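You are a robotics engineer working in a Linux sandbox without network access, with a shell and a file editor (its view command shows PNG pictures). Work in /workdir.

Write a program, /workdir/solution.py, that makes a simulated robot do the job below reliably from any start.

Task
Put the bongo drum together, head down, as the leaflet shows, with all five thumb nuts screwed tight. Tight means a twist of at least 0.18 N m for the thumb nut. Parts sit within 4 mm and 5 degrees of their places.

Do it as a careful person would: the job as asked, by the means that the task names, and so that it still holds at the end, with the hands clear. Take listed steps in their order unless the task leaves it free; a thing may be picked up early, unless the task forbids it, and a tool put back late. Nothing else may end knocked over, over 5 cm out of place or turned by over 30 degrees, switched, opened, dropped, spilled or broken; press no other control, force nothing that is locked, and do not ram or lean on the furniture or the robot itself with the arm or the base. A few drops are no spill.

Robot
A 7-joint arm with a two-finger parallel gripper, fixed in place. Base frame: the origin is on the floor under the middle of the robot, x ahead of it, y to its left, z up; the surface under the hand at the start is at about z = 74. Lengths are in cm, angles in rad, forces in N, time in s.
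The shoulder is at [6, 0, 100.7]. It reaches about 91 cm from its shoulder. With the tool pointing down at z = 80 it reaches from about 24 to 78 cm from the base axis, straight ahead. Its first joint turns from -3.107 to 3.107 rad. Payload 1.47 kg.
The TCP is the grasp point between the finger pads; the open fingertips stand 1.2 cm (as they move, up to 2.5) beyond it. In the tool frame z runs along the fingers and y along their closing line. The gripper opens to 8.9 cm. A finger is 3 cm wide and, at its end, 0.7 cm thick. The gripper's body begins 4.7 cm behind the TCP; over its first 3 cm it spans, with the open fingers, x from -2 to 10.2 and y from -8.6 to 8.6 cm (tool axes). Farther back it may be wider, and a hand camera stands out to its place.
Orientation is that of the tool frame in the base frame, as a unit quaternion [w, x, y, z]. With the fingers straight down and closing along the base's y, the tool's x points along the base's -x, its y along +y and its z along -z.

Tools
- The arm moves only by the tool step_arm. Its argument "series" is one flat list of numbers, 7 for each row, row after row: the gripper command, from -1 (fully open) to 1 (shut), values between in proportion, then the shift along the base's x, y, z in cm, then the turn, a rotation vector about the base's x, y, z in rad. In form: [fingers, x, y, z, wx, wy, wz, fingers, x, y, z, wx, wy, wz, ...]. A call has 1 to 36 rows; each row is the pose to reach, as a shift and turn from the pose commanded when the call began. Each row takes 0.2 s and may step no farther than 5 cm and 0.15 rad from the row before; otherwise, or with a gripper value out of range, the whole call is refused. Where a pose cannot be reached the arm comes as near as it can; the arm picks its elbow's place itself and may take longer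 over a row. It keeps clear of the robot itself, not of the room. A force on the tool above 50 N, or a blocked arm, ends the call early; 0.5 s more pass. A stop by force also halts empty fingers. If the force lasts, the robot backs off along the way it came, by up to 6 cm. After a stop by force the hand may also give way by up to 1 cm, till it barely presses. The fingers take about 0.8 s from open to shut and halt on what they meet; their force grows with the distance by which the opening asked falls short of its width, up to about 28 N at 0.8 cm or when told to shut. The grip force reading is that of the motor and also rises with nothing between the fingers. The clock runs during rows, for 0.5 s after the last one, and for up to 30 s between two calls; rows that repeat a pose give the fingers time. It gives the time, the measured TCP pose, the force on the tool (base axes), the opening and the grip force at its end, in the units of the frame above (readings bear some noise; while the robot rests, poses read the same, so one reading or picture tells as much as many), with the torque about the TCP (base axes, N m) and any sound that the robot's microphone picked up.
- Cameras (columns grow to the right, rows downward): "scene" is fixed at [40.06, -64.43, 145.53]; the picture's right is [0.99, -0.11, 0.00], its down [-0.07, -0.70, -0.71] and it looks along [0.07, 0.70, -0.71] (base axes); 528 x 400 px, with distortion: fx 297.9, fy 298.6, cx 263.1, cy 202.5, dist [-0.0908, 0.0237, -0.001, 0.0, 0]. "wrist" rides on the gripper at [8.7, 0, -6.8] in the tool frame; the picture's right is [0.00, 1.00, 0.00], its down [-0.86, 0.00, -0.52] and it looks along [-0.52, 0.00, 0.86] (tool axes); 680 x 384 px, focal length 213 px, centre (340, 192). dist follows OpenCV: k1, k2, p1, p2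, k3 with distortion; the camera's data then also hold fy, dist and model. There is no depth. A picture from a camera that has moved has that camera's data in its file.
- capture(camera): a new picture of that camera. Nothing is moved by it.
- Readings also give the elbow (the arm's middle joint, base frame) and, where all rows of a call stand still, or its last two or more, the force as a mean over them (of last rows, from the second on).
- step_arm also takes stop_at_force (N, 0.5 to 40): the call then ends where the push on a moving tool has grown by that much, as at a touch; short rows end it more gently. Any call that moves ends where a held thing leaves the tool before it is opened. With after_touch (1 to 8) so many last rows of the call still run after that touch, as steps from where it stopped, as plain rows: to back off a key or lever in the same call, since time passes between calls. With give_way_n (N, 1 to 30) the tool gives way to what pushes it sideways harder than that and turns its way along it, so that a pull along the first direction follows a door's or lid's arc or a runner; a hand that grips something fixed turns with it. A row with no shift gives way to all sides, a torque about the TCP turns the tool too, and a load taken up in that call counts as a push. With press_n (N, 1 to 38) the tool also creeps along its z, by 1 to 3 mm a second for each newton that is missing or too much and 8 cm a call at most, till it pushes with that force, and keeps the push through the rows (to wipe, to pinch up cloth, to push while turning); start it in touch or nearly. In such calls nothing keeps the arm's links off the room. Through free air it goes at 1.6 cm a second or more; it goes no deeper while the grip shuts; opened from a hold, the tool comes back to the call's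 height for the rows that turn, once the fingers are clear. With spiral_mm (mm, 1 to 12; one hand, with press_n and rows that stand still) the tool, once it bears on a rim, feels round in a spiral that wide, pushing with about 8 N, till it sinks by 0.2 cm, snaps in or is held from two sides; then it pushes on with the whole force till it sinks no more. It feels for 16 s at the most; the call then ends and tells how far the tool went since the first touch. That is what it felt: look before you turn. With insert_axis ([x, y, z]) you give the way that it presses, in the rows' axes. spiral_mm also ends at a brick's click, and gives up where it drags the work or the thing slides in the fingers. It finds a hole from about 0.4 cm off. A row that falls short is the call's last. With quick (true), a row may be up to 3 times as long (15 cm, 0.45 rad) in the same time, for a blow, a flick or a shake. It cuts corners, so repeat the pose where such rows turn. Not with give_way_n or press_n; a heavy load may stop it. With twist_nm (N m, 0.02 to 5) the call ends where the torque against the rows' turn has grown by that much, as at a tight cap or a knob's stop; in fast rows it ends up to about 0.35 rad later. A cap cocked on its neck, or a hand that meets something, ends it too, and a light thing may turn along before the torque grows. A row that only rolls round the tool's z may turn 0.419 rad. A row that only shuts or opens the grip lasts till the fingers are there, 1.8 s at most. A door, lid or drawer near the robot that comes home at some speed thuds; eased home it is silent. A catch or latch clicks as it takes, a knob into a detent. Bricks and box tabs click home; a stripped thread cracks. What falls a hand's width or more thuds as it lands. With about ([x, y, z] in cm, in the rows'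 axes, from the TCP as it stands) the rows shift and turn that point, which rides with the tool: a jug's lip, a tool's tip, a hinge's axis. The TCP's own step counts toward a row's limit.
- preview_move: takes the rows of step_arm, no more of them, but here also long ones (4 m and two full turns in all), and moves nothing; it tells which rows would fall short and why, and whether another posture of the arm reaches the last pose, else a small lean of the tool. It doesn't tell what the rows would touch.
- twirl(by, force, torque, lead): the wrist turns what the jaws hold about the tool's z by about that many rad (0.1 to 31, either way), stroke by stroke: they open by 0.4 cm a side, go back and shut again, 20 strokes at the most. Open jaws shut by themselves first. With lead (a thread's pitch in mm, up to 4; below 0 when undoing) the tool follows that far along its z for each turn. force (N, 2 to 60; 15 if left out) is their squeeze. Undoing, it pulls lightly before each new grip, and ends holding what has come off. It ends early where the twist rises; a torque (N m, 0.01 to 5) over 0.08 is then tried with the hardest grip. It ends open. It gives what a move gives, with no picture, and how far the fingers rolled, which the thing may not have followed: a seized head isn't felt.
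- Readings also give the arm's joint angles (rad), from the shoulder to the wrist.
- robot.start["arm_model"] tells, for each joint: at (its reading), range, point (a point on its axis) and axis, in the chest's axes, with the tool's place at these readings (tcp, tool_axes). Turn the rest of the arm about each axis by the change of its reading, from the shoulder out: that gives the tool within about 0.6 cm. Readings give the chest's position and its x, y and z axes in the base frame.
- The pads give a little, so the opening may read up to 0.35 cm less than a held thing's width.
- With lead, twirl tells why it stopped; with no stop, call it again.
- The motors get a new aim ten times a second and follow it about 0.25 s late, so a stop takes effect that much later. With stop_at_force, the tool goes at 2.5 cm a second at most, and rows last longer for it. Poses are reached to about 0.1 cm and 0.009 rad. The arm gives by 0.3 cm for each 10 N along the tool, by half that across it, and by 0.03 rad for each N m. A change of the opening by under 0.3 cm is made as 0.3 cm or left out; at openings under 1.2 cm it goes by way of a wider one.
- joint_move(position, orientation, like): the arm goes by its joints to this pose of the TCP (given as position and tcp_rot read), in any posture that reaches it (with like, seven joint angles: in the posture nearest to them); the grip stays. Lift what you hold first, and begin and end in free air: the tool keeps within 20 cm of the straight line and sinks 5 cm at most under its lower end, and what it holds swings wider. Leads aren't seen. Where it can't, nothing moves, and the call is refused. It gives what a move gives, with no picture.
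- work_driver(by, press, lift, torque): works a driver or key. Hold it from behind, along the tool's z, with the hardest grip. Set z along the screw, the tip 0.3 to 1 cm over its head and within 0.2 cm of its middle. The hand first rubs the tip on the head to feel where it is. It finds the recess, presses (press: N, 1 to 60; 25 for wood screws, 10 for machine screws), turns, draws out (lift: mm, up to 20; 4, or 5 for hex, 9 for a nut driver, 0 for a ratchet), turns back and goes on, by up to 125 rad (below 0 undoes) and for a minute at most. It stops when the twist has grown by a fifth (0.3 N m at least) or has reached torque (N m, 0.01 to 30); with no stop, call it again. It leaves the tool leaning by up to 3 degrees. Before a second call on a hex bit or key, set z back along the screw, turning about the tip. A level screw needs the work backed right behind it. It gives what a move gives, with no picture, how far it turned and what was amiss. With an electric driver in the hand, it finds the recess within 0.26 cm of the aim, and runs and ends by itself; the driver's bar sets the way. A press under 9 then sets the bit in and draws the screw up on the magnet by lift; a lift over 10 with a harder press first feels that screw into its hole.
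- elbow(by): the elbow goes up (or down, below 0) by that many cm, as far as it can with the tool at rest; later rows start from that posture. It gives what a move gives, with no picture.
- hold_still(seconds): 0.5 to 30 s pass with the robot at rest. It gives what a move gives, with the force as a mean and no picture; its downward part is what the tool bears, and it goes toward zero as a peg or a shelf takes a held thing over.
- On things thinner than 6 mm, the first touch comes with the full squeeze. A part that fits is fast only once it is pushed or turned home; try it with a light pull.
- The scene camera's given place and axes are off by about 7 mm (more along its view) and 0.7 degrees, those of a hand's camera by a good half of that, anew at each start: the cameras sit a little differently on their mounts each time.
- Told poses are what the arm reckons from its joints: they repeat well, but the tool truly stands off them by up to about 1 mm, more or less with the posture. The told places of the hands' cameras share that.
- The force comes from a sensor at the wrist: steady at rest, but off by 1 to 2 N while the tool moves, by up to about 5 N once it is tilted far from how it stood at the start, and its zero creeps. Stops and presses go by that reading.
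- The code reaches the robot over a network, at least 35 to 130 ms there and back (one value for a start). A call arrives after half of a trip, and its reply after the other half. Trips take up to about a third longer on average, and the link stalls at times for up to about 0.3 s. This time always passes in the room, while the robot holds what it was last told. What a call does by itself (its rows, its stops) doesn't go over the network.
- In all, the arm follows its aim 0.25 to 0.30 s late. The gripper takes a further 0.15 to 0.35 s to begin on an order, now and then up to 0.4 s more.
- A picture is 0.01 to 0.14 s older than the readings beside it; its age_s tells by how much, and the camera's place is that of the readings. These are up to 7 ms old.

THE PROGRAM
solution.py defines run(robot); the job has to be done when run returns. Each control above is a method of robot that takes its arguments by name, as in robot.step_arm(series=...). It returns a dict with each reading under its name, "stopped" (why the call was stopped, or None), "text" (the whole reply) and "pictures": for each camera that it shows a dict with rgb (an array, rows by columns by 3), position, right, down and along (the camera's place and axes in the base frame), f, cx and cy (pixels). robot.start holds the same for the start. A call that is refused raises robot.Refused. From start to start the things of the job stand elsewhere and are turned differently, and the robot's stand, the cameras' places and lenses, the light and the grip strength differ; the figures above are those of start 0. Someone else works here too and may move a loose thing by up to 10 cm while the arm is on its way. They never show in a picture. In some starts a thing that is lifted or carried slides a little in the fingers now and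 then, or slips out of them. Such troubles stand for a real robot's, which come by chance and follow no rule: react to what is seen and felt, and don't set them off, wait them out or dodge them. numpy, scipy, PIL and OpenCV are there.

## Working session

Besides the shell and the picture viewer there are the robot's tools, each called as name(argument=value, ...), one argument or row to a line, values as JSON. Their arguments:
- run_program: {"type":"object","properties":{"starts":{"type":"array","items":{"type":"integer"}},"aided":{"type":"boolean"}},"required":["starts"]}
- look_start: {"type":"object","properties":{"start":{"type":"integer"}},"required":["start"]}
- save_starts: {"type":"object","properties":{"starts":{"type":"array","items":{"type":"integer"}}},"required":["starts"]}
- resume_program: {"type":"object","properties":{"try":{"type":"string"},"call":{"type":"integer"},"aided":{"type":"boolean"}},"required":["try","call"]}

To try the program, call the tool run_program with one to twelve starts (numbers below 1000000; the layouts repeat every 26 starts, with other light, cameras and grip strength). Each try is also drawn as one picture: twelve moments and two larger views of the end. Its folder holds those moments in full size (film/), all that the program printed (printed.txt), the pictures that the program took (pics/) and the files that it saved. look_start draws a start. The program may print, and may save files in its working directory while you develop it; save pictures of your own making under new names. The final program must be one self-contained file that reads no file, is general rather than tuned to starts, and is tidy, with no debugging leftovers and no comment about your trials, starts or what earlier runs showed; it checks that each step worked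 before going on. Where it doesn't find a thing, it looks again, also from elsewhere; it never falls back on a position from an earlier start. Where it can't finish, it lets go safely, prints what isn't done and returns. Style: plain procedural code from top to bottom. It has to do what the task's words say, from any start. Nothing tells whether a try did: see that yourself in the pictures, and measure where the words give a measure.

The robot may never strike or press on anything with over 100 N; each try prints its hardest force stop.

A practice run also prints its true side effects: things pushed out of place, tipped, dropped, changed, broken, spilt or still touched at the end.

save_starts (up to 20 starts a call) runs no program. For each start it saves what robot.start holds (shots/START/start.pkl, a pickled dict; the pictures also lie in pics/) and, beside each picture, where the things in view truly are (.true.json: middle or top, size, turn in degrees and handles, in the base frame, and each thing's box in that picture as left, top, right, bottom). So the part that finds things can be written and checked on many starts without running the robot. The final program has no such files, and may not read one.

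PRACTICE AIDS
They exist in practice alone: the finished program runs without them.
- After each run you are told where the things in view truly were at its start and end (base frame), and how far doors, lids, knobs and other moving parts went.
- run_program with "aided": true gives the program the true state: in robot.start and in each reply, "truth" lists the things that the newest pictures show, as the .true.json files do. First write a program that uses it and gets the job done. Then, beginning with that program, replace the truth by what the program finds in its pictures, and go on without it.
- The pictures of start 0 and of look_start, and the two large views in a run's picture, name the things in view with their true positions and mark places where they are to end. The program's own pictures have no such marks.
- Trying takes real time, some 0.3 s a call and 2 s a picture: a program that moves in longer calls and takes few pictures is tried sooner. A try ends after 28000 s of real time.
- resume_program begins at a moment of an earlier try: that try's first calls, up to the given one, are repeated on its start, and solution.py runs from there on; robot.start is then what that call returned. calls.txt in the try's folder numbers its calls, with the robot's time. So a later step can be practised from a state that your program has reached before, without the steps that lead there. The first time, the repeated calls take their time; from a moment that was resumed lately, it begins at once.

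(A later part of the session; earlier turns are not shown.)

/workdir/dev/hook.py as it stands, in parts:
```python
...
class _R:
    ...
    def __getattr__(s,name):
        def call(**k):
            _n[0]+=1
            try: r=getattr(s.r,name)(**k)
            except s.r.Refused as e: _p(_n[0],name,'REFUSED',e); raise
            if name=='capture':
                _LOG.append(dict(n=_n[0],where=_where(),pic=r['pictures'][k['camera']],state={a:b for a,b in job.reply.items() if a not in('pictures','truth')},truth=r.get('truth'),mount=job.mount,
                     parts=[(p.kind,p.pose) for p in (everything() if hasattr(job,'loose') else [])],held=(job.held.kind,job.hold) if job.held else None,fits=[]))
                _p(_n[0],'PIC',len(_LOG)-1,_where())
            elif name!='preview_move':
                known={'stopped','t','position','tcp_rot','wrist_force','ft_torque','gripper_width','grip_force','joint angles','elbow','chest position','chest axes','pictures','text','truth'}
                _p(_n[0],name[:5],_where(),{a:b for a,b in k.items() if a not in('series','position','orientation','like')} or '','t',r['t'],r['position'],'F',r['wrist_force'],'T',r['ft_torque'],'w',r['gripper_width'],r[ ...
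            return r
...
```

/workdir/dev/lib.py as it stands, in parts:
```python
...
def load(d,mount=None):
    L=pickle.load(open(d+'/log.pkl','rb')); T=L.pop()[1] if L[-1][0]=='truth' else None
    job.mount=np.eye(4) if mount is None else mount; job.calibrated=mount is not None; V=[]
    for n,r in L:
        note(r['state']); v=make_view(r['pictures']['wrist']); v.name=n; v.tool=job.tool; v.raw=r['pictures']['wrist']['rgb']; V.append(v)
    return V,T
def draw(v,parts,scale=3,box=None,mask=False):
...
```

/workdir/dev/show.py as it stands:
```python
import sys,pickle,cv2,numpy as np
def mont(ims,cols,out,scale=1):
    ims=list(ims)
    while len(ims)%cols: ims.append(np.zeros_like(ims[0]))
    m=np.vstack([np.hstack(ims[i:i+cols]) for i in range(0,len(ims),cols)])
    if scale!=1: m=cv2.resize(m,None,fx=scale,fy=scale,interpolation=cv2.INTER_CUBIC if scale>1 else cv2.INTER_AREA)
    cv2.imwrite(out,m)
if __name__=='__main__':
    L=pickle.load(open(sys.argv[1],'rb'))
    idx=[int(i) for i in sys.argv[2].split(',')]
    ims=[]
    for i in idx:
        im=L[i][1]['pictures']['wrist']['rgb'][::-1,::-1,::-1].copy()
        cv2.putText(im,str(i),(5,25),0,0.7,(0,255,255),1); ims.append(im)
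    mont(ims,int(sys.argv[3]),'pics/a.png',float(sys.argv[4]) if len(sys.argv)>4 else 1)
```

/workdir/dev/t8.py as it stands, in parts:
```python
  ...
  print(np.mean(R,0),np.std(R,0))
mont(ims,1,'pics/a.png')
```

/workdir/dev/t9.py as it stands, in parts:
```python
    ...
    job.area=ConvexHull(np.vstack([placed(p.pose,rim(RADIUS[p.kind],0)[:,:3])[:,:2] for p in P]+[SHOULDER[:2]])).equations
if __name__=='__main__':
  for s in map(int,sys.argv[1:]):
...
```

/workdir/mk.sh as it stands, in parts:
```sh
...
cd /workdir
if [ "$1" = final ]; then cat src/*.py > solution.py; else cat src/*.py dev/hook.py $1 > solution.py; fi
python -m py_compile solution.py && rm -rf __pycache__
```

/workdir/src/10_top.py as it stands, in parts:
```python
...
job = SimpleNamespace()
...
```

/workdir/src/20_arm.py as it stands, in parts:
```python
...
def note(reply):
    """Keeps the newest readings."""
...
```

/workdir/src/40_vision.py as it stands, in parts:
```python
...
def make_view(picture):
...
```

```bash
cd /workdir && ls runs/011_start5 && grep -v 'sweep\|survey>views' runs/011_start5/out.txt | cut -c1-330 | head -130
```

```text
calls.txt
film
film.png
log.pkl
out.txt
pics
printed.txt
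solution.py
state100.pkl
state129.pkl
state147.pkl
state164.pkl
state45.pkl
state73.pkl
      fit hoop 21 at [23.62 50.01 74.  ] tilt [0. 0.] d [-0.02 -0.2   0.  ] [-0.    0.    0.04] agree [   0.74 3563.  ]
      fit head 21 at [-5.59 35.83 74.  ] tilt [0. 0.] d [-0.13 -0.13  0.  ] [-0.  0. -0.] agree [   0.92 1715.  ]
      fit shell 21 at [-9.16 58.95 74.  ] tilt [-0.  0.] d [0.03 0.04 0.  ] [-0. -0.  0.] agree [  0.85 984.  ]
      fit ring 21 at [50.7  51.95 74.  ] tilt [0. 0.] d [-0.12  0.11 -0.  ] [-0.    0.    0.34] agree [   0.76 4490.  ]
      mount [-0.23  0.22 -0.88 -0.17 -0.01 -0.04] ['ho', 'he', 'sh', 'ri', 'sp', 'sp', 'sp', 'sp', 'sp', 'nu', 'nu', 'nu', 'nu', 'nu']
      fit hoop 4 at [23.63 49.99 74.  ] tilt [0. 0.] d [ 0.01 -0.02  0.  ] [0.   0.   0.01] agree [   0.82 1295.  ]
===== ('pull_hoop_near',) after call 45
===== ('fit_big_part', 'head') after call 45
46 step_ fit_big_part>fetch>take>close_on>set_fingers  t 78.4 [23.61, 49.73, 95.98] F [-0.2, -0.5, -0.1] T [0.07, -0.03, 0.0] w 2.99  {'mean force': [-0.08, -0.46, -0.18], "joints allow a turn about the tool's z of": [0.698, -5.411]}
47 step_ fit_big_part>fetch>take>close_on>travel>move  t 83.0 [6.43, 43.55, 96.02] F [-0.5, -0.1, -0.2] T [0.01, -0.06, 0.02] w 2.99  {"joints allow a turn about the tool's z of": [2.967, -3.142]}
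48 step_ fit_big_part>fetch>take>close_on>travel>move  t 85.2 [0.45, 41.31, 95.99] F [0.0, -0.1, -0.4] T [0.02, 0.01, 0.0] w 2.99  {"joints allow a turn about the tool's z of": [4.014, -2.269]}
49 PIC 21 fit_big_part>fetch>take>close_on>confirm>look
      fit head 1 at [-5.54 35.86 74.  ] tilt [0. 0.] d [ 0.05  0.03 -0.  ] [-0.  0.  0.] agree [  0.91 157.  ]
50 step_ fit_big_part>fetch>take>close_on>travel>move  t 86.9 [0.4, 41.39, 81.37] F [0.1, -0.4, 0.2] T [0.05, 0.01, 0.0] w 2.99  {"joints allow a turn about the tool's z of": [3.84, -2.094]}
51 PIC 22 fit_big_part>fetch>take>close_on>confirm>look
      fit head 1 at [-5.51 35.85 74.  ] tilt [0. 0.] d [ 0.03 -0.01  0.  ] [-0.  0. -0.] agree [  0.88 129.  ]
52 step_ fit_big_part>fetch>take>close_on>move  t 88.0 [0.52, 41.39, 80.36] F [-0.4, -0.1, 0.1] T [0.01, -0.06, 0.0] w 2.99  {"joints allow a turn about the tool's z of": [3.84, -2.269]}
53 step_ fit_big_part>fetch>take>close_on>feel_down>move {'stop_at_force': 4.0} t 90.2 [0.52, 41.41, 77.32] F [-0.1, -0.2, -0.3] T [0.04, -0.01, 0.01] w 2.99  {"joints allow a turn about the tool's z of": [4.189, -3.142]}
54 step_ fit_big_part>fetch>take>close_on>set_fingers  t 92.1 [0.52, 41.41, 77.32] F [-0.3, -0.2, 0.1] T [0.07, 0.07, -0.01] w 0.72  {'mean force': [-0.32, -0.26, -0.48], "joints allow a turn about the tool's z of": [4.189, -3.142]}
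55 step_ fit_big_part>fetch>take>move  t 93.5 [0.52, 41.39, 81.41] F [0.7, -0.7, -0.7] T [0.15, 0.06, -0.01] w 0.72  {"joints allow a turn about the tool's z of": [3.84, -2.269]}
56 PIC 23 fit_big_part>fetch>take>check_hold>look
      fit head 1 at [-5.48 35.97 78.01] tilt [-0.19 -0.25] d [ 0.01  0.15 -0.06] [ 0.14 -0.14 -0.5 ] agree [  0.86 121.  ] hold [-0.08 -8.1   3.36]
57 step_ fit_big_part>carry_over>travel>move  t 95.6 [0.6, 41.4, 95.46] F [0.0, -0.7, -0.8] T [0.14, -0.04, 0.0] w 0.72  {"joints allow a turn about the tool's z of": [4.014, -2.269]}
58 step_ fit_big_part>carry_over>travel>move  t 98.8 [31.49, 51.92, 95.42] F [0.1, -0.1, -1.3] T [0.03, -0.04, 0.01] w 0.72  {"joints allow a turn about the tool's z of": [4.189, -2.269]}
59 PIC 24 fit_big_part>check_hold>look
      fit head 1 at [23.61 49.97 92.06] tilt [-0.47 -0.17] d [-0.03 -0.03  0.02] [ 0.06 -0.25  0.12] agree [  0.82 122.  ] hold [-0.1  -8.13  3.33]
60 step_ fit_big_part>move  t 99.9 [31.51, 51.81, 95.08] F [0.2, -0.8, -0.5] T [0.12, -0.03, 0.0] w 0.72  {"joints allow a turn about the tool's z of": [4.189, -2.269]}
61 step_ fit_big_part>move  t 102.7 [31.53, 51.94, 80.85] F [-0.1, -0.4, -0.4] T [0.07, -0.08, -0.01] w 0.72  {"joints allow a turn about the tool's z of": [4.363, -2.793]}
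62 PIC 25 fit_big_part>check_hold>look
      fit head 1 at [23.61 50.07 77.55] tilt [ 0.11 -0.13] d [ 0.02 -0.01 -0.03] [ 0.07 -0.11  0.09] agree [  0.75 123.  ] hold [-0.13 -8.11  3.36]
63 step_ fit_big_part>move  t 103.9 [31.6, 51.85, 80.54] F [0.4, 0.2, -0.5] T [0.0, -0.01, 0.02] w 0.72  {"joints allow a turn about the tool's z of": [4.363, -2.793]}
64 step_ fit_big_part>feel_down>move {'stop_at_force': 4.0} t 106.0 [31.54, 52.0, 77.99] F [-0.3, -0.4, 0.7] T [0.04, -0.08, -0.01] w 0.72 stopped in row 7: the force on the tool changed by as much as was asked; the commanded pose now lies on the row's line, as far along as the tool got {"joints allow a turn about the tool's z o
65 PIC 26 fit_big_part>look
66 step_ fit_big_part>let_go>set_fingers  t 107.3 [31.55, 51.99, 78.01] F [-0.3, -0.5, 0.9] T [0.05, -0.05, -0.01] w 1.84  {'mean force': [-0.15, -0.45, 0.8], "joints allow a turn about the tool's z of": [4.363, -2.967]}
67 step_ fit_big_part>move  t 109.9 [31.57, 51.98, 96.03] F [0.3, -0.5, 0.1] T [0.07, 0.05, 0.0] w 1.84  {"joints allow a turn about the tool's z of": [4.014, -2.269]}
68 step_ it_big_part>measure_drum>views_round>travel>move  t 113.2 [23.6, 50.02, 95.92] F [0.3, -0.7, -0.2] T [0.11, 0.04, 0.0] w 1.84  {"joints allow a turn about the tool's z of": [5.236, -1.047]}
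69 PIC 27 fit_big_part>measure_drum>views_round>look
70 step_ it_big_part>measure_drum>views_round>travel>move  t 117.5 [23.56, 50.01, 96.03] F [-0.2, 0.0, 0.0] T [0.01, -0.02, -0.01] w 1.84  {"joints allow a turn about the tool's z of": [3.142, -3.142]}
71 PIC 28 fit_big_part>measure_drum>views_round>look
72 step_ it_big_part>measure_drum>views_round>travel>move  t 121.8 [23.71, 49.99, 96.0] F [0.1, -0.3, -0.6] T [0.03, 0.01, 0.0] w 1.84  {"joints allow a turn about the tool's z of": [1.047, -5.236]}
73 PIC 29 fit_big_part>measure_drum>views_round>look
      fit hoop 3 at [23.63 50.   74.  ] tilt [0. 0.] d [ 0.01  0.   -0.  ] [0.   0.   0.11] agree [  0.79 676.  ]
      fit head 3 at [23.55 50.14 74.65] tilt [0.04 0.11] d [-0.08  0.14  0.05] [-0.11  0.04  0.  ] agree [  0.9 498. ]
===== ('fit_big_part', 'shell') after call 73
74 step_ fit_big_part>fetch>take>close_on>set_fingers  t 123.2 [23.7, 49.99, 95.99] F [-0.1, -0.1, -0.4] T [0.01, -0.02, 0.0] w 3.46  {'mean force': [0.08, -0.28, -0.4], "joints allow a turn about the tool's z of": [1.047, -5.236]}
75 step_ fit_big_part>fetch>take>close_on>travel>move  t 127.6 [-3.37, 58.01, 95.97] F [0.5, -0.3, 0.0] T [0.05, 0.07, 0.01] w 3.46  {"joints allow a turn about the tool's z of": [2.618, -3.665]}
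76 PIC 30 fit_big_part>fetch>take>close_on>confirm>look
      fit shell 1 at [-9.08 58.92 74.  ] tilt [0. 0.] d [ 0.08 -0.03  0.  ] [-0.  0.  0.] agree [  0.88 140.  ]
77 step_ fit_big_part>fetch>take>close_on>travel>move  t 129.0 [-3.34, 58.0, 90.18] F [0.5, -0.8, 0.2] T [0.12, 0.07, 0.02] w 3.46  {"joints allow a turn about the tool's z of": [2.443, -3.84]}
78 PIC 31 fit_big_part>fetch>take>close_on>confirm>look
      fit shell 1 at [-9.11 58.91 74.  ] tilt [0. 0.] d [-0.03 -0.01  0.  ] [-0.  0.  0.] agree [  0.86 125.  ]
79 step_ fit_big_part>fetch>take>close_on>move  t 130.1 [-3.32, 58.02, 89.19] F [-0.2, -0.7, -0.2] T [0.1, -0.04, 0.0] w 3.46  {"joints allow a turn about the tool's z of": [2.269, -3.84]}
80 step_ fit_big_part>fetch>take>close_on>feel_down>move {'stop_at_force': 4.0} t 132.3 [-3.29, 58.0, 86.13] F [-0.1, -1.0, -0.2] T [0.13, -0.02, 0.02] w 3.46  {"joints allow a turn about the tool's z of": [1.92, -3.84]}
81 step_ fit_big_part>fetch>take>close_on>set_fingers  t 133.7 [-3.29, 58.0, 86.13] F [-0.3, -0.8, -0.2] T [0.13, -0.02, -0.04] w 1.19  {'mean force': [-0.17, -0.91, -0.19], "joints allow a turn about the tool's z of": [1.92, -3.84]}
82 step_ fit_big_part>fetch>take>move  t 135.1 [-3.3, 58.0, 90.17] F [0.3, -0.7, -3.4] T [0.07, -0.15, -0.01] w 1.19  {"joints allow a turn about the tool's z of": [2.269, -3.84]}
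83 PIC 32 fit_big_part>fetch>take>check_hold>look
      fit shell 1 at [-8.92 58.9  78.03] tilt [-0.49  0.27] d [0.16 0.03 0.02] [-0.16 -0.25 -0.4 ] agree [ 0.73 90.  ] hold [ 0.03 -6.9  11.49]
84 step_ fit_big_part>carry_over>travel>move  t 137.1 [-3.3, 57.94, 104.22] F [0.1, -0.4, -3.1] T [0.02, -0.16, 0.02] w 1.19  {"joints allow a turn about the tool's z of": [2.793, -3.665]}
85 step_ fit_big_part>carry_over>travel>move  t 140.3 [25.24, 44.45, 104.2] F [0.1, -0.2, -3.0] T [-0.13, -0.06, -0.01] w 1.19  {"joints allow a turn about the tool's z of": [2.094, -3.84]}
86 PIC 33 fit_big_part>check_hold>look
      fit shell 1 at [23.61 49.93 92.14] tilt [0.25 0.18] d [-0.03 -0.09  0.02] [-0.14  0.14  0.1 ] agree [ 0.76 92.  ] hold [-0.03 -6.81 11.48]
87 step_ fit_big_part>move  t 141.4 [25.19, 44.42, 103.84] F [0.1, -0.6, -3.2] T [-0.09, -0.05, 0.01] w 1.19  {"joints allow a turn about the tool's z of": [2.094, -3.84]}
88 step_ fit_big_part>move  t 144.2 [25.2, 44.56, 89.98] F [0.3, -0.6, -3.1] T [-0.09, -0.01, 0.01] w 1.19  {"joints allow a turn about the tool's z of": [2.094, -4.014]}
89 PIC 34 fit_big_part>check_hold>look
      fit shell 1 at [23.69 50.1  77.94] tilt [-0.19  0.07] d [0.08 0.03 0.01] [-0.04 -0.24 -0.22] agree [ 0.71 92.  ] hold [ 0.06 -6.82 11.46]
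90 step_ fit_big_part>move  t 145.4 [25.18, 44.42, 89.56] F [0.2, -0.7, -2.9] T [-0.08, -0.01, 0.0] w 1.19  {"joints allow a turn about the tool's z of": [2.094, -4.014]}
91 step_ fit_big_part>feel_down>move {'stop_at_force': 4.0} t 147.3 [25.27, 44.44, 87.33] F [0.1, -0.3, -1.8] T [-0.13, -0.1, 0.01] w 1.19 stopped in row 7: the force on the tool changed by as much as was asked; the commanded pose now lies on the row's line, as far along as the tool got {"joints allow a turn about the tool's z o
92 PIC 35 fit_big_part>look
93 step_ fit_big_part>let_go>set_fingers  t 148.7 [25.29, 44.45, 87.35] F [0.1, -0.5, 0.2] T [0.06, 0.01, -0.01] w 2.09  {'mean force': [-0.02, -0.53, -0.65], "joints allow a turn about the tool's z of": [2.269, -4.014]}
94 step_ fit_big_part>move  t 150.5 [25.27, 44.44, 96.0] F [0.0, -0.2, -0.5] T [0.03, 0.0, 0.0] w 2.09  {"joints allow a turn about the tool's z of": [2.094, -3.84]}
95 step_ it_big_part>measure_drum>views_round>travel>move  t 153.1 [23.65, 49.99, 95.97] F [0.0, -0.7, -0.1] T [0.1, 0.0, 0.0] w 2.09  {"joints allow a turn about the tool's z of": [1.047, -5.236]}
96 PIC 36 fit_big_part>measure_drum>views_round>look
97 step_ it_big_part>measure_drum>views_round>travel>move  t 157.4 [23.61, 50.03, 95.98] F [-0.1, -0.3, 0.0] T [0.04, -0.02, 0.0] w 2.09  {"joints allow a turn about the tool's z of": [3.142, -3.142]}
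98 PIC 37 fit_big_part>measure_drum>views_round>look
99 step_ it_big_part>measure_drum>views_round>travel>move  t 161.8 [23.69, 50.02, 96.05] F [0.2, -0.6, 0.2] T [0.1, 0.02, 0.0] w 2.09  {"joints allow a turn about the tool's z of": [5.236, -1.047]}
100 PIC 38 fit_big_part>measure_drum>views_round>look
      fit hoop 3 at [23.63 50.   74.  ] tilt [0. 0.] d [ 0.    0.01 -0.  ] [0.   0.   0.03] agree [  0.81 496.  ]
      fit shell 3 at [23.59 49.92 74.93] tilt [0.09 0.34] d [-0.05 -0.08 -0.02] [-0.34  0.09  0.  ] agree [  0.85 380.  ]
===== ('fit_big_part', 'ring') after call 100
101 step_ fit_big_part>fetch>take>close_on>set_fingers  t 163.3 [23.69, 50.02, 96.05] F [0.2, -0.7, 0.3] T [0.11, 0.02, 0.0] w 3.96  {'mean force': [0.1, -0.56, 0.07], "joints allow a turn about the tool's z of": [5.236, -1.047]}
102 step_ fit_big_part>fetch>take>close_on>travel>move  t 168.1 [45.7, 46.45, 95.98] F [-0.4, -0.6, 0.3] T [0.1, -0.05, 0.0] w 3.96  {"joints allow a turn about the tool's z of": [3.316, -3.316]}
103 step_ fit_big_part>fetch>take>close_on>travel>move  t 169.9 [51.22, 45.64, 96.04] F [0.2, -0.6, -0.4] T [0.08, 0.02, 0.0] w 3.96  {"joints allow a turn about the tool's z of": [2.618, -3.84]}
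104 joint fit_big_part>fetch>take>close_on>travel>swing_to  t 171.2 [51.15, 45.65, 95.96] F [0.0, -0.8, -0.1] T [0.11, -0.02, 0.0] w 3.96  
105 PIC 39 fit_big_part>fetch>take>close_on>confirm>look
      fit ring 1 at [50.74 51.95 74.  ] tilt [0. 0.] d [0.05 0.   0.  ] [ 0.    0.   -0.05] agree [  0.76 491.  ]
106 step_ fit_big_part>fetch>take>close_on>travel>move  t 173.1 [51.37, 45.57, 80.73] F [-0.1, -0.5, -0.2] T [0.07, -0.01, 0.0] w 3.96  {"joints allow a turn about the tool's z of": [2.618, -4.189]}
107 PIC 40 fit_big_part>fetch>take>close_on>confirm>look
      fit ring 1 at [50.73 51.91 74.  ] tilt [ 0. -0.] d [-0.01 -0.04  0.  ] [ 0.    0.   -0.08] agree [  0.84 381.  ]
108 step_ fit_big_part>fetch>take>close_on>move  t 174.2 [51.18, 45.56, 79.72] F [-0.3, -0.5, 0.1] T [0.08, -0.05, 0.0] w 3.96  {"joints allow a turn about the tool's z of": [2.618, -4.189]}
109 step_ fit_big_part>fetch>take>close_on>feel_down>move {'stop_at_force': 4.0} t 176.4 [51.25, 45.6, 76.68] F [-0.4, -0.6, -0.2] T [0.09, -0.06, 0.01] w 3.96  {"joints allow a turn about the tool's z of": [2.618, -4.189]}
110 step_ fit_big_part>fetch>take>close_on>set_fingers  t 177.8 [51.25, 45.62, 76.69] F [-0.5, 0.0, 0.3] T [0.02, -0.04, 0.0] w 1.84  {'mean force': [-0.21, -0.29, 0.01], "joints allow a turn about the tool's z of": [2.618, -4.189]}
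111 step_ fit_big_part>fetch>take>move  t 179.2 [51.21, 45.61, 80.72] F [0.0, -0.1, -3.0] T [-0.18, -0.02, -0.02] w 1.84  {"joints allow a turn about the tool's z of": [2.618, -4.189]}
112 PIC 41 fit_big_part>fetch>take>check_hold>look
      fit ring 1 at [50.7  51.84 78.04] tilt [0.25 0.01] d [ 0.02 -0.05  0.02] [0.11 0.14 0.27] agree [  0.86 294.  ] hold [ 0.02 -6.27  2.63]
113 step_ fit_big_part>carry_over>travel>move  t 181.2 [51.23, 45.61, 94.75] F [0.0, -0.1, -2.9] T [-0.18, -0.03, 0.02] w 1.84  {"joints allow a turn about the tool's z of": [2.443, -4.014]}
114 step_ fit_big_part>carry_over>travel>move  t 183.8 [25.37, 43.96, 94.77] F [0.0, -0.5, -3.0] T [-0.11, -0.07, 0.0] w 1.84  {"joints allow a turn about the tool's z of": [2.094, -3.84]}
115 PIC 42 fit_big_part>check_hold>look
      fit ring 1 at [23.68 49.98 92.13] tilt [ 0.08 -0.24] d [ 0.03 -0.    0.01] [ 0.04 -0.13  0.06] agree [  0.82 291.  ] hold [ 0.05 -6.26  2.62]
116 step_ fit_big_part>move  t 185.0 [25.37, 44.05, 94.45] F [0.1, -0.6, -2.9] T [-0.09, -0.05, 0.0] w 1.84  {"joints allow a turn about the tool's z of": [2.094, -3.84]}
117 PIC 43 fit_big_part>check_hold>look
      fit ring 1 at [23.6  50.01 91.8 ] tilt [0.   0.08] d [-0.05 -0.04  0.02] [-0.11  0.06  0.07] agree [  0.81 289.  ] hold [-0.   -6.23  2.6 ]
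118 step_ fit_big_part>move  t 186.1 [25.39, 44.01, 93.06] F [-0.3, -0.8, -2.8] T [-0.05, -0.1, 0.01] w 1.84  {"joints allow a turn about the tool's z of": [2.094, -3.84]}
119 step_ fit_big_part>feel_down>move {'stop_at_force': 4.0} t 188.4 [25.42, 43.99, 89.86] F [-0.2, -0.8, -2.9] T [-0.06, -0.08, 0.0] w 1.84 stopped in row 9: the force on the tool changed by as much as was asked; the commanded pose now lies on the row's line, as far along as the tool got {"joints allow a turn about the tool's z
120 PIC 44 fit_big_part>look
121 step_ fit_big_part>let_go>set_fingers  t 189.8 [25.42, 44.1, 89.9] F [0.2, -0.4, -0.5] T [0.05, 0.02, 0.0] w 2.92  {'mean force': [-0.07, -0.37, -1.29], "joints allow a turn about the tool's z of": [2.094, -4.014]}
122 step_ fit_big_part>move  t 191.4 [25.38, 44.09, 96.01] F [0.2, -0.5, 0.2] T [0.07, 0.03, 0.0] w 2.92  {"joints allow a turn about the tool's z of": [2.094, -3.84]}
123 step_ it_big_part>measure_drum>views_round>travel>move  t 194.0 [23.66, 49.94, 96.0] F [0.2, -0.3, 0.4] T [0.03, 0.02, 0.0] w 2.92  {"joints allow a turn about the tool's z of": [0.873, -5.236]}
124 PIC 45 fit_big_part>measure_drum>views_round>look
125 step_ it_big_part>measure_drum>views_round>travel>move  t 198.3 [23.59, 50.02, 95.96] F [0.2, -0.9, 0.0] T [0.13, 0.03, 0.0] w 2.92  {"joints allow a turn about the tool's z of": [2.967, -3.142]}
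126 joint ig_part>measure_drum>views_round>travel>swing_to  t 199.6 [23.66, 50.03, 95.97] F [0.0, -0.6, 0.4] T [0.08, 0.01, 0.0] w 2.92  
127 PIC 46 fit_big_part>measure_drum>views_round>look
128 step_ it_big_part>measure_drum>views_round>travel>move  t 203.9 [23.64, 50.0, 96.03] F [0.2, -0.8, 0.1] T [0.11, 0.02, 0.0] w 2.92  {"joints allow a turn about the tool's z of": [5.236, -1.047]}
129 PIC 47 fit_big_part>measure_drum>views_round>look
      fit hoop 3 at [23.65 50.01 74.  ] tilt [0. 0.] d [ 0.01  0.01 -0.  ] [-0.    0.   -0.08] agree [  0.53 482.  ]
      fit ring 3 at [23.65 50.04 86.25] tilt [ 0.2 -0. ] d [ 0.01  0.02 -0.2 ] [ 0.    0.2  -0.26] agree [   0.58 1209.  ]
===== ('fit_spacer', 0) after call 129
130 step_ spacer>over_stud>fetch>take>close_on>set_fingers  t 205.3 [23.64, 50.0, 96.02] F [0.0, -0.7, 0.0] T [0.1, -0.01, 0.0] w 3.82  {'mean force': [-0.03, -0.84, 0.04], "joints allow a turn about the tool's z of": [5.236, -1.047]}
131 step_ spacer>over_stud>fetch>take>close_on>travel>move  t 210.0 [29.1, 30.27, 95.97] F [0.0, -0.6, 0.2] T [0.07, 0.01, -0.01] w 3.82  {"joints allow a turn about the tool's z of": [3.316, -3.316]}
132 step_ spacer>over_stud>fetch>take>close_on>travel>move  t 211.0 [29.46, 29.35, 95.99] F [0.3, -0.5, 0.1] T [0.07, 0.03, 0.01] w 3.82  {"joints allow a turn about the tool's z of": [2.967, -3.491]}
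133 step_ spacer>over_stud>fetch>take>close_on>travel>move  t 212.6 [29.33, 29.28, 80.63] F [-0.3, -0.7, 0.3] T [0.1, -0.05, -0.01] w 3.82  {"joints allow a turn about the tool's z of": [2.793, -3.316]}
134 PIC 48 pacer>over_stud>fetch>take>close_on>confirm>look
      fit spacer 1 at [29.49 29.32 74.  ] tilt [-0. -0.] d [ 0.07 -0.01  0.  ] [ 0. -0.  0.] agree [ 0.9 75. ]
135 step_ fit_spacer>over_stud>fetch>take>close_on>move  t 213.7 [29.49, 29.42, 79.62] F [-0.5, -0.4, 0.0] T [0.05, -0.08, 0.0] w 3.82  {"joints allow a turn about the tool's z of": [2.793, -3.316]}
136 step_ cer>over_stud>fetch>take>close_on>feel_down>move {'stop_at_force': 4.0} t 215.9 [29.54, 29.31, 76.57] F [-0.1, -0.6, 0.2] T [0.08, -0.02, -0.01] w 3.82  {"joints allow a turn about the tool's z of": [2.793, -4.014]}
137 step_ spacer>over_stud>fetch>take>close_on>set_fingers  t 217.3 [29.54, 29.31, 76.57] F [-0.1, -0.5, 0.0] T [0.06, -0.02, 0.0] w 1.91  {'mean force': [-0.25, -0.39, 0.01], "joints allow a turn about the tool's z of": [2.793, -4.014]}
138 step_ fit_spacer>over_stud>fetch>take>move  t 218.8 [29.57, 29.31, 80.67] F [-0.2, -0.5, 0.2] T [0.08, -0.03, -0.01] w 1.91  {"joints allow a turn about the tool's z of": [2.793, -3.316]}
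139 PIC 49 fit_spacer>over_stud>fetch>take>check_hold>look
      fit spacer 1 at [29.55 29.27 78.1 ] tilt [0.35 0.3 ] d [ 0.01 -0.    0.  ] [-0.12  0.17  0.  ] agree [ 0.48 53.  ] hold [-0.04  0.    2.57]
140 step_ fit_spacer>over_stud>carry_over>travel>move  t 220.7 [29.49, 29.26, 94.6] F [-0.2, -0.7, -0.5] T [0.1, -0.04, -0.01] w 1.91  {"joints allow a turn about the tool's z of": [2.967, -3.491]}
141 step_ fit_spacer>over_stud>carry_over>travel>move  t 223.5 [32.22, 55.95, 94.67] F [-0.3, -0.6, -0.2] T [0.08, -0.08, 0.0] w 1.91  {"joints allow a turn about the tool's z of": [3.316, -3.316]}
```

View /workdir/runs/011_start5/film.png

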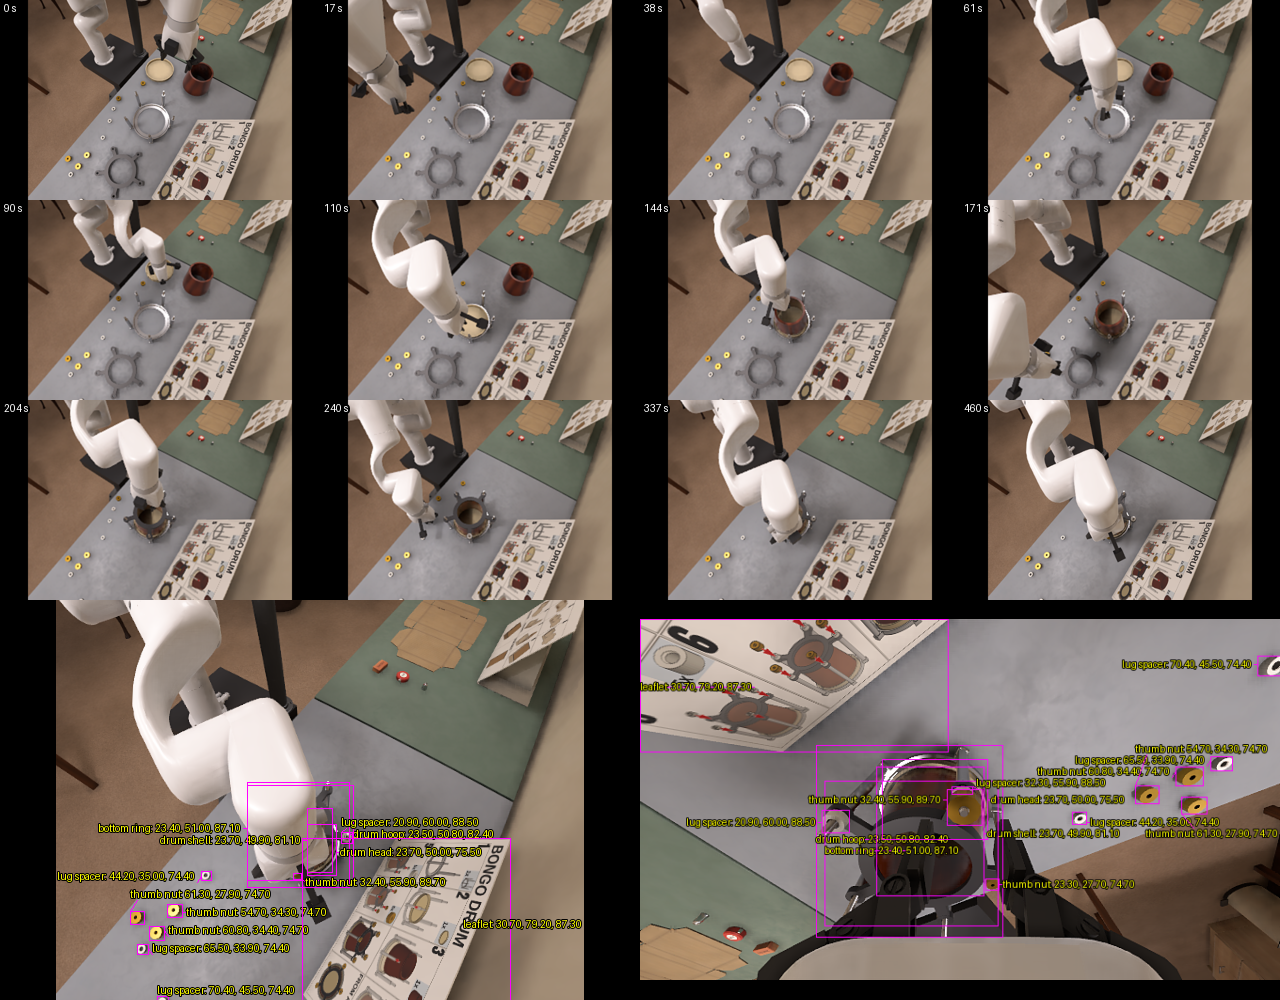

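```bash
cd /workdir && python - <<'EOF'
s=open('dev/hook.py').read()
s=s.replace("'pictures','text','truth'}","'pictures','text','truth','mean force',\"joints allow a turn about the tool's z of\"}").replace("r['stopped'] or ''","(r['stopped'] or '')[:200 if name=='twirl' else 60]").replace("[-48:]","[-30:]")
s=s.replace("'w',r['gripper_width']","'w',r['gripper_width'],'q3',r['joint angles'][2]")
open('dev/hook.py','w').write(s)
EOF
grep -v 'sweep\|survey>views' runs/011_start5/out.txt | sed 's/{"joints allow[^}]*}//; s/, "joints allow[^]]*]//' | tail -n +131 | grep -v 'travel>move' | cut -c1-520
cat > dev/pics.py <<'EOF'
from lib import *
def loadrun(d):
    L=pickle.load(open(d+'/log.pkl','rb'))
    for e in L: e['pic']['rgb']=cv2.imdecode(e['pic']['rgb'],1)
    return L
def view_of(e,mount=None):
    job.mount=e['mount'] if mount is None else mount; job.calibrated=True; note(e['state']); v=make_view(e['pic']); v.raw=e['pic']['rgb']; v.tool=job.tool; return v
if __name__=='__main__':
    L=loadrun(sys.argv[1]); ims=[]; sc=float(sys.argv[4]); crop=[int(x) for x in sys.argv[5].split(',')] if len(sys.argv)>5 else (0,680,0,384)
    for i in map(int,sys.argv[2].split(',')):
        e=L[i]; v=view_of(e,L[-1]['mount']); im=draw(v,[SimpleNamespace(pose=p,edges=E) for k,p,E in e['fits']],sc,mask=len(sys.argv)>6)[::-1,::-1]
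        im=im[int(crop[2]*sc):int(crop[3]*sc),int(crop[0]*sc):int(crop[1]*sc)][::-1,::-1].copy(); cv2.putText(im,str(i),(5,25),0,0.7,(0,255,255),2); ims.append(im)
    mont(ims,int(sys.argv[3]),'pics/a.png')
EOF
python dev/pics.py runs/011_start5 23,24,25,32,33,34,41,42,45 3 0.95
```

```text
142 PIC 50 fit_spacer>over_stud>check_hold>look
      fit spacer 1 at [32.21 55.9  92.1 ] tilt [-0.04 -0.7 ] d [-0.01 -0.04 -0.  ] [ 0.32 -0.12  0.  ] agree [ 0.39 52.  ] hold [-0.09  0.01  2.57]
      fit hoop 1 at [23.7 50.  74. ] tilt [0. 0.] d [ 0.05 -0.01 -0.  ] [ 0.    0.   -0.08] agree [  0.57 144.  ]
143 step_ fit_spacer>over_stud>move  t 224.7 [32.27, 55.94, 93.83] F [-0.2, -0.5, 0.2] T [0.06, -0.03, 0.01] w 1.91  
144 step_ fit_spacer>feel_down>move {'stop_at_force': 3.0} t 226.9 [32.3, 55.99, 90.62] F [-0.5, -0.8, 0.3] T [0.11, -0.08, 0.0] w 1.87  
145 step_ fit_spacer>let_go>set_fingers  t 228.1 [32.32, 55.96, 90.63] F [-0.1, -0.6, -0.2] T [0.08, -0.03, 0.0] w 3.17  {'mean force': [-0.27, -0.71, -0.02]}
146 step_ fit_spacer>rise>move  t 229.3 [32.33, 55.96, 94.68] F [0.0, -0.3, 0.0] T [0.04, -0.01, -0.01] w 3.17  
===== ('fit_spacer', 1) after call 147
148 step_ spacer>over_stud>fetch>take>close_on>set_fingers  t 231.6 [32.33, 55.92, 95.98] F [-0.1, -0.9, -0.2] T [0.14, -0.01, 0.0] w 3.74  {'mean force': [-0.14, -0.89, -0.23]}
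151 PIC 51 pacer>over_stud>fetch>take>close_on>confirm>look
      fit spacer 1 at [35.68 32.06 74.  ] tilt [-0. -0.] d [ 0.04 -0.03  0.  ] [ 0. -0. -0.] agree [ 0.88 75.  ]
152 step_ fit_spacer>over_stud>fetch>take>close_on>move  t 236.5 [35.71, 32.05, 79.6] F [-0.1, -0.8, 0.0] T [0.12, -0.02, -0.01] w 3.74  
153 step_ cer>over_stud>fetch>take>close_on>feel_down>move {'stop_at_force': 4.0} t 238.7 [35.72, 31.98, 76.61] F [-0.1, -0.6, 0.1] T [0.08, -0.01, 0.0] w 3.74  
154 step_ spacer>over_stud>fetch>take>close_on>set_fingers  t 240.1 [35.72, 31.98, 76.62] F [-0.2, -0.7, 0.1] T [0.1, -0.02, 0.0] w 1.91  {'mean force': [-0.2, -0.52, 0.07]}
155 step_ fit_spacer>over_stud>fetch>take>move  t 241.6 [35.69, 31.98, 80.67] F [0.1, -0.7, 0.1] T [0.1, 0.0, 0.0] w 1.91  
156 PIC 52 fit_spacer>over_stud>fetch>take>check_hold>look
      fit spacer 1 at [35.74 32.02 78.05] tilt [-0.27 -0.26] d [ 0.03  0.02 -0.  ] [ 0.26 -0.27 -0.  ] agree [ 0.48 52.  ] hold [0.06 0.   2.62]
159 PIC 53 fit_spacer>over_stud>check_hold>look
      fit spacer 1 at [20.75 60.   92.08] tilt [-0.36  0.05] d [0.01 0.05 0.  ] [-0.06  0.01 -0.  ] agree [ 0.47 51.  ] hold [0.12 0.   2.62]
      fit hoop 1 at [23.71 49.98 74.  ] tilt [0. 0.] d [ 0.01 -0.02 -0.  ] [0.   0.   0.03] agree [  0.53 125.  ]
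160 step_ fit_spacer>over_stud>move  t 247.6 [20.83, 59.86, 93.87] F [0.1, -0.8, 0.0] T [0.11, 0.01, 0.0] w 1.91  
161 step_ fit_spacer>feel_down>move {'stop_at_force': 3.0} t 249.8 [20.76, 59.83, 90.67] F [-0.3, -0.7, 0.3] T [0.1, -0.05, 0.01] w 1.91  
162 step_ fit_spacer>let_go>set_fingers  t 251.0 [20.75, 59.83, 90.67] F [-0.3, -0.5, 0.2] T [0.07, -0.05, 0.01] w 3.24  {'mean force': [-0.29, -0.84, 0.21]}
163 step_ fit_spacer>rise>move  t 252.2 [20.73, 59.87, 94.71] F [-0.6, -0.8, 0.1] T [0.12, -0.08, 0.0] w 3.24  
===== ('fit_nut', 0) after call 164
165 step_ it_nut>over_stud>fetch>take>close_on>set_fingers  t 254.5 [20.73, 59.88, 96.01] F [-0.3, -0.4, 0.3] T [0.05, -0.05, 0.0] w 4.43  {'mean force': [-0.33, -0.33, 0.36]}
167 joint ut>over_stud>fetch>take>close_on>travel>swing_to  t 258.3 [7.93, 33.2, 96.03] F [-0.4, -0.8, 0.5] T [0.1, -0.08, 0.01] w 4.43  
169 PIC 54 t_nut>over_stud>fetch>take>close_on>confirm>look
      fit nut 1 at [ 8.03 33.26 74.  ] tilt [-0. -0.] d [0.09 0.   0.  ] [-0. -0.  0.] agree [ 0.84 79.  ]
170 step_ fit_nut>over_stud>fetch>take>close_on>move  t 261.0 [8.04, 33.26, 79.65] F [0.0, -0.7, 0.2] T [0.1, -0.02, 0.0] w 4.43  
171 step_ nut>over_stud>fetch>take>close_on>feel_down>move {'stop_at_force': 4.0} t 263.1 [8.05, 33.28, 76.75] F [-0.7, -1.1, 0.1] T [0.16, -0.1, 0.0] w 4.43  
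172 step_ it_nut>over_stud>fetch>take>close_on>set_fingers  t 264.5 [8.04, 33.26, 76.78] F [0.1, -0.9, 0.3] T [0.1, -0.03, 0.01] w 2.59  {'mean force': [-0.28, -0.88, 0.41]}
173 step_ fit_nut>over_stud>fetch>take>move  t 265.9 [8.08, 33.24, 80.78] F [-0.2, -1.0, -0.3] T [0.15, -0.03, -0.01] w 2.59  
174 PIC 55 fit_nut>over_stud>fetch>take>check_hold>look
      fit nut 1 at [ 8.07 33.28 78.01] tilt [0.03 1.14] d [0.   0.05 0.01] [-1.14  0.03  0.  ] agree [ 0.85 55.  ] hold [0.04 0.   2.77]
177 PIC 56 fit_nut>over_stud>check_hold>look
      fit nut 1 at [32.31 55.91 92.04] tilt [0.06 0.17] d [0.   0.01 0.01] [-0.36  0.2   0.  ] agree [ 0.82 56.  ] hold [0.05 0.   2.76]
      fit hoop 1 at [23.68 50.03 74.  ] tilt [0. 0.] d [-0.03  0.04  0.  ] [ 0.    0.   -0.01] agree [  0.34 111.  ]
178 step_ fit_nut>over_stud>move  t 272.2 [32.18, 55.8, 94.0] F [0.0, -0.9, -0.2] T [0.12, -0.01, 0.0] w 2.59  
179 step_ fit_nut>feel_down>move {'stop_at_force': 3.0} t 273.6 [32.19, 55.8, 92.68] F [-0.5, -1.1, -0.4] T [0.15, -0.08, 0.0] w 2.59  
180 PIC 57 fit_nut>look
181 twirl fit_nut {'by': 31, 'force': 15, 'torque': 0.25, 'lead': 1.25} t 336.8 [32.26, 55.8, 92.31] F [-0.7, -1.1, 0.4] T [0.16, -0.11, 0.01] w 3.92  {'mean force': [-0.83, -1.1, 0.26], 'fingers rolled': 18.675, 'strokes': 7}
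182 PIC 58 fit_nut>look
183 twirl fit_nut {'by': 31, 'force': 15, 'torque': 0.25, 'lead': 1.25} t 398.5 [32.33, 55.88, 91.98] F [-0.9, -0.7, 0.5] T [0.08, -0.14, 0.01] w 3.92  {'mean force': [-0.94, -1.42, 0.58], 'fingers rolled': 15.533, 'strokes': 6}
184 PIC 59 fit_nut>look
185 twirl fit_nut {'by': 31, 'force': 15, 'torque': 0.25, 'lead': 1.25} t 443.3 [32.32, 55.86, 91.94] F [-0.6, -1.1, 0.6] T [0.14, -0.08, 0.01] w 3.92 the twist at the wrist rose to the torque asked for {'mean force': [-0.63, -1.15, 0.75], 'fingers rolled': 6.336, 'strokes': 5}
186 PIC 60 fit_nut>look
187 twirl fit_nut {'by': 31, 'force': 15, 'torque': 0.25, 'lead': 1.25} t 456.0 [32.34, 55.87, 91.94] F [-0.7, -1.3, 0.8] T [0.19, -0.09, 0.0] w 3.92 the twist at the wrist rose to the torque asked for {'mean force': [-0.82, -1.1, 0.7], 'fingers rolled': 0.017, 'strokes': 2}
188 PIC 61 fit_nut>look
189 step_ fit_nut>let_go>set_fingers  t 456.9 [32.34, 55.87, 91.95] F [-1.0, -1.4, 0.9] T [0.2, -0.14, 0.0] w 3.92  {'mean force': [-0.79, -1.21, 0.74]}
190 step_ fit_nut>rise>move  t 458.1 [32.32, 55.87, 95.89] F [-0.4, -1.2, 0.5] T [0.17, -0.07, -0.01] w 3.92  
192 joint fit_nut>rise>travel>swing_to  t 460.4 [32.32, 55.87, 96.0] F [-0.4, -0.9, 0.8] T [0.14, -0.06, 0.01] w 3.92  
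```

View /workdir/pics/a.png

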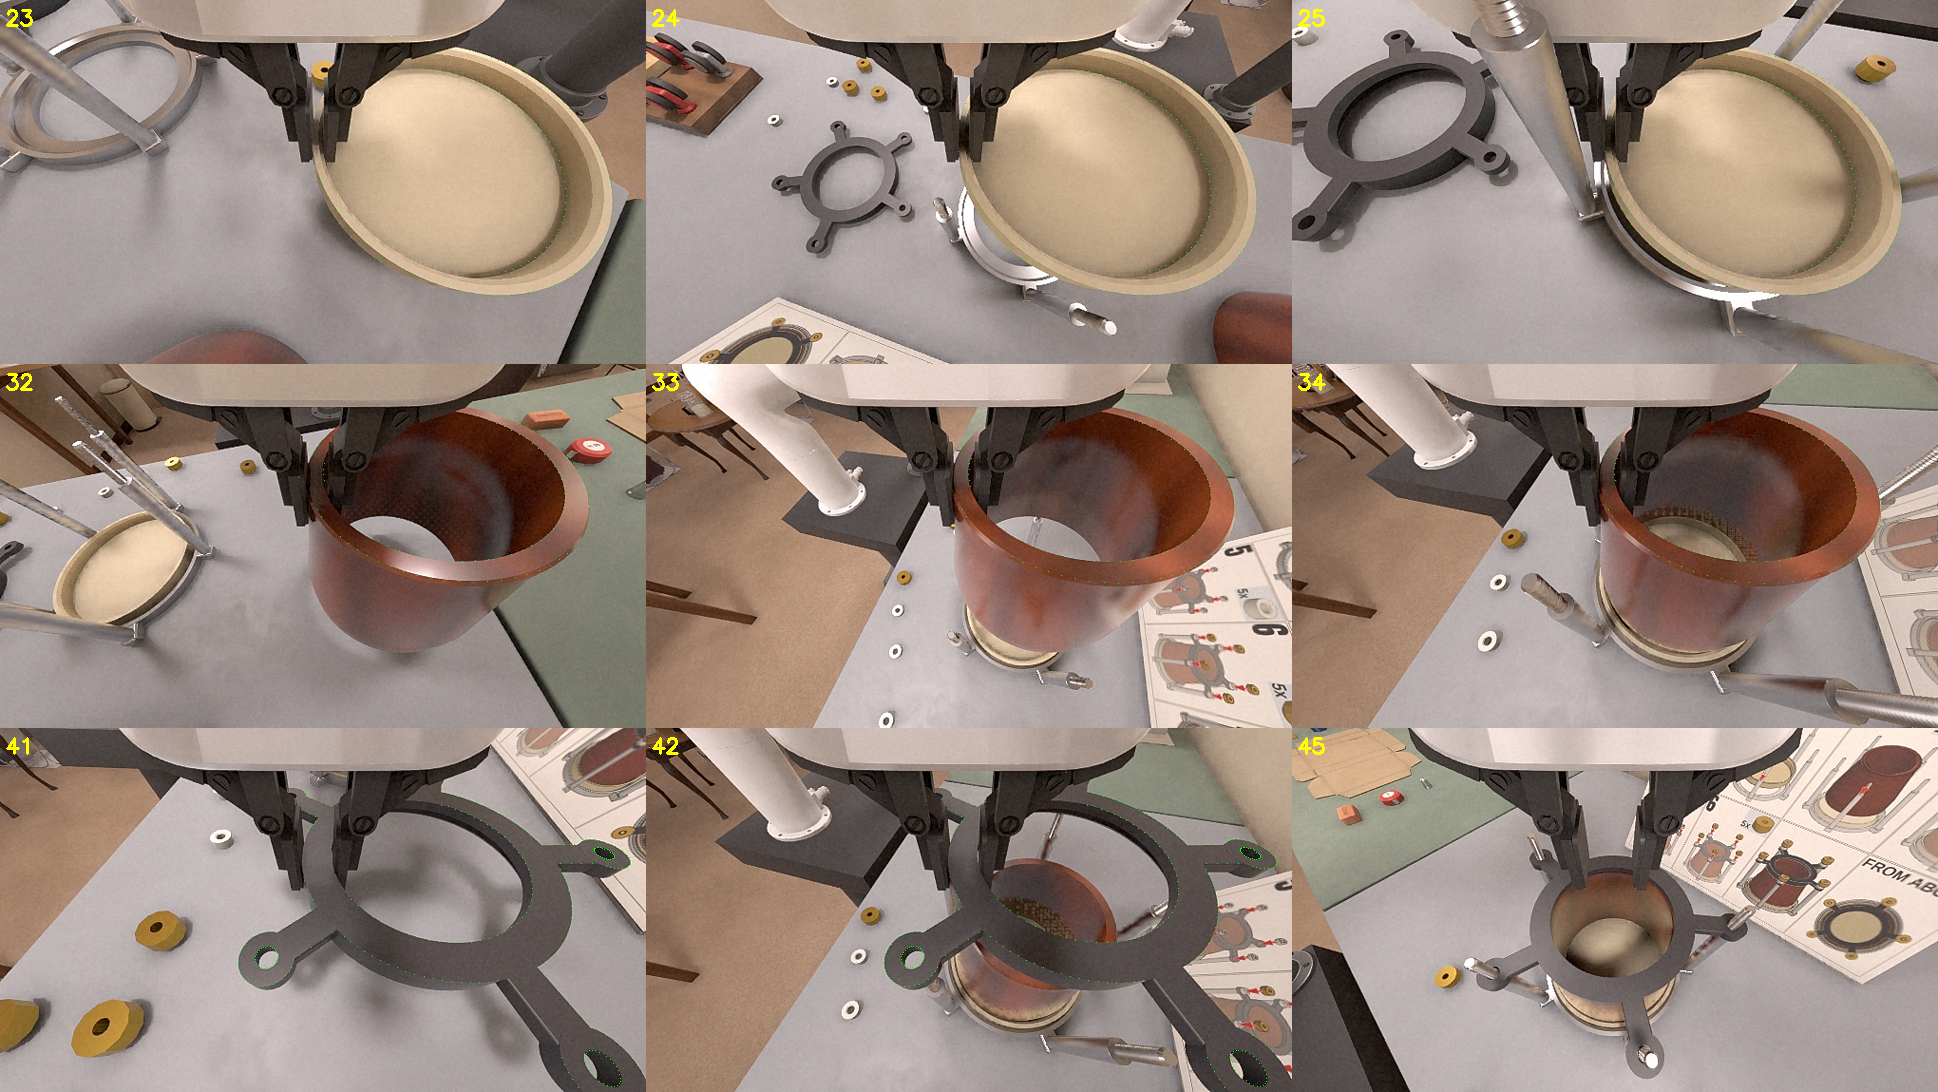

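```bash
cd /workdir && python dev/pics.py runs/011_start5 48,49,50,53,55,56,57,58,61 3 3.5 255,435,140,300 && python - <<'EOF'
import sys; sys.path.insert(0,'dev')
from pics import *
L=loadrun('runs/011_start5')
for i in range(55,62): print(i,L[i]['state']['position'],[(t['centre'],t['yaw'],t['foot_top_z'],t['tilt']) for t in L[i]['truth'] if t['name']=='thumb nut' and t['centre'][2]>76])
print([(t['name'],t['foot_top_z']) for t in L[61]['truth']])
print(L[58]['state']['text'][:900]); print(L[60]['state']['text'][:900])
EOF
tail -15 runs/011_start5/calls.txt | cut -c1-200; ls -la --time-style=full-iso runs/011_start5 | head -12
```

```text
55 [8.08, 33.24, 80.78] [([8.1, 33.3, 78.8], -160.0, [78.0, 79.6], 1)]
56 [32.26, 55.8, 94.8] [([32.3, 55.9, 92.8], 173.0, [92.0, 93.6], 1)]
57 [32.19, 55.8, 92.68] [([32.3, 55.9, 90.7], 172.0, [89.9, 91.5], 1)]
58 [32.26, 55.8, 92.31] [([32.3, 55.8, 90.1], -177.0, [89.4, 90.9], 0)]
59 [32.33, 55.88, 91.98] [([32.3, 55.8, 89.8], 12.0, [89.1, 90.6], 0)]
60 [32.32, 55.86, 91.94] [([32.3, 55.9, 89.7], -8.0, [88.9, 90.4], 0)]
61 [32.34, 55.87, 91.94] [([32.4, 55.9, 89.7], -10.0, [88.9, 90.4], 0)]
[('drum hoop', [74.0, 90.8]), ('drum head', [74.6, 76.5]), ('drum shell', [74.9, 87.4]), ('bottom ring', [86.2, 88.0]), ('lug spacer', [88.0, 88.9]), ('lug spacer', [74.0, 74.9]), ('lug spacer', [88.0, 88.9]), ('lug spacer', [74.0, 74.9]), ('lug spacer', [74.0, 74.9]), ('thumb nut', [88.9, 90.4]), ('thumb nut', [74.0, 75.5]), ('thumb nut', [74.0, 75.5]), ('thumb nut', [74.0, 75.5]), ('thumb nut', [74.0, 75.5]), ('leaflet', [74.0, 100.5])]
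t: 336.8
position: [32.26, 55.8, 92.31]
tcp_rot: [0.017, -0.578, 0.816, 0.0]
wrist_force: [-0.7, -1.1, 0.4]
mean force: [-0.83, -1.1, 0.26]
ft_torque: [0.16, -0.11, 0.01]
gripper_width: 3.92
grip_force: 0.1
joint angles: [1.279, 0.518, -0.187, 1.48, 0.084, 1.122, 2.991]
elbow: [12.4, 17.9, 123.6]
chest position: [-0.0, 0.01, 100.7]
chest axes: [[1.0, 0.0, 0.0], [0.0, 1.0, 0.0], [0.0, 0.0, 1.0]]
fingers rolled: 18.675
strokes: 7
t: 443.3
position: [32.32, 55.86, 91.94]
tcp_rot: [-0.003, 0.864, 0.504, 0.015]
wrist_force: [-0.6, -1.1, 0.6]
mean force: [-0.63, -1.15, 0.75]
ft_torque: [0.14, -0.08, 0.01]
gripper_width: 3.92
grip_force: 0.0
joint angles: [0.841, 0.55, 0.386, 1.475, -0.232, 1.134, 0.213]
elbow: [17.5, 15.81, 123.09]
chest position: [-0.0, 0.01, 100.7]
chest axes: [[1.0, 0.0, 0.0], [0.0, 1.0, 0.0], [0.0, 0.0, 1.0]]
fingers rolled: 6.336
strokes: 5
stopped: the twist at the wrist rose to the torque asked for
178 272.2 s step_arm
179 273.6 s step_arm
180 273.6 s capture
181 336.8 s twirl
182 336.9 s capture
183 398.5 s twirl
184 398.6 s capture
185 443.3 s twirl
186 443.4 s capture
187 456.0 s twirl
188 456.1 s capture
189 456.9 s step_arm
190 458.1 s step_arm
191 459.1 s step_arm
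192 460.4 s joint_move
total 28640
drwxr-xr-x  4 agent agent     4096 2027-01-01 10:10:12.594998674 +0000 .
drwxr-xr-x 21 agent agent     4096 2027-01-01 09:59:00.222970315 +0000 ..
-rw-r--r--  1 agent agent     3830 1970-01-01 00:00:00.000000000 +0000 calls.txt
drwxr-xr-x  2 agent agent     4096 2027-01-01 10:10:12.578998674 +0000 film
-rw-r--r--  1 agent agent  1447767 1970-01-01 00:00:00.000000000 +0000 film.png
-rw-r--r--  1 agent agent 26990557 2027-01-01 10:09:59.534998124 +0000 log.pkl
-rw-r--r--  1 agent agent    32725 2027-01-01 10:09:59.033070314 +0000 out.txt
drwxr-xr-x  2 agent agent     4096 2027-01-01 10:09:56.194519794 +0000 pics
-rw-r--r--  1 agent agent        0 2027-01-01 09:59:00.706970335 +0000 printed.txt
-rw-r--r--  1 agent agent    45137 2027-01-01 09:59:00.231807393 +0000 solution.py
-rw-r--r--  1 agent agent   126237 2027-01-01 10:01:35.520043494 +0000 state100.pkl
```

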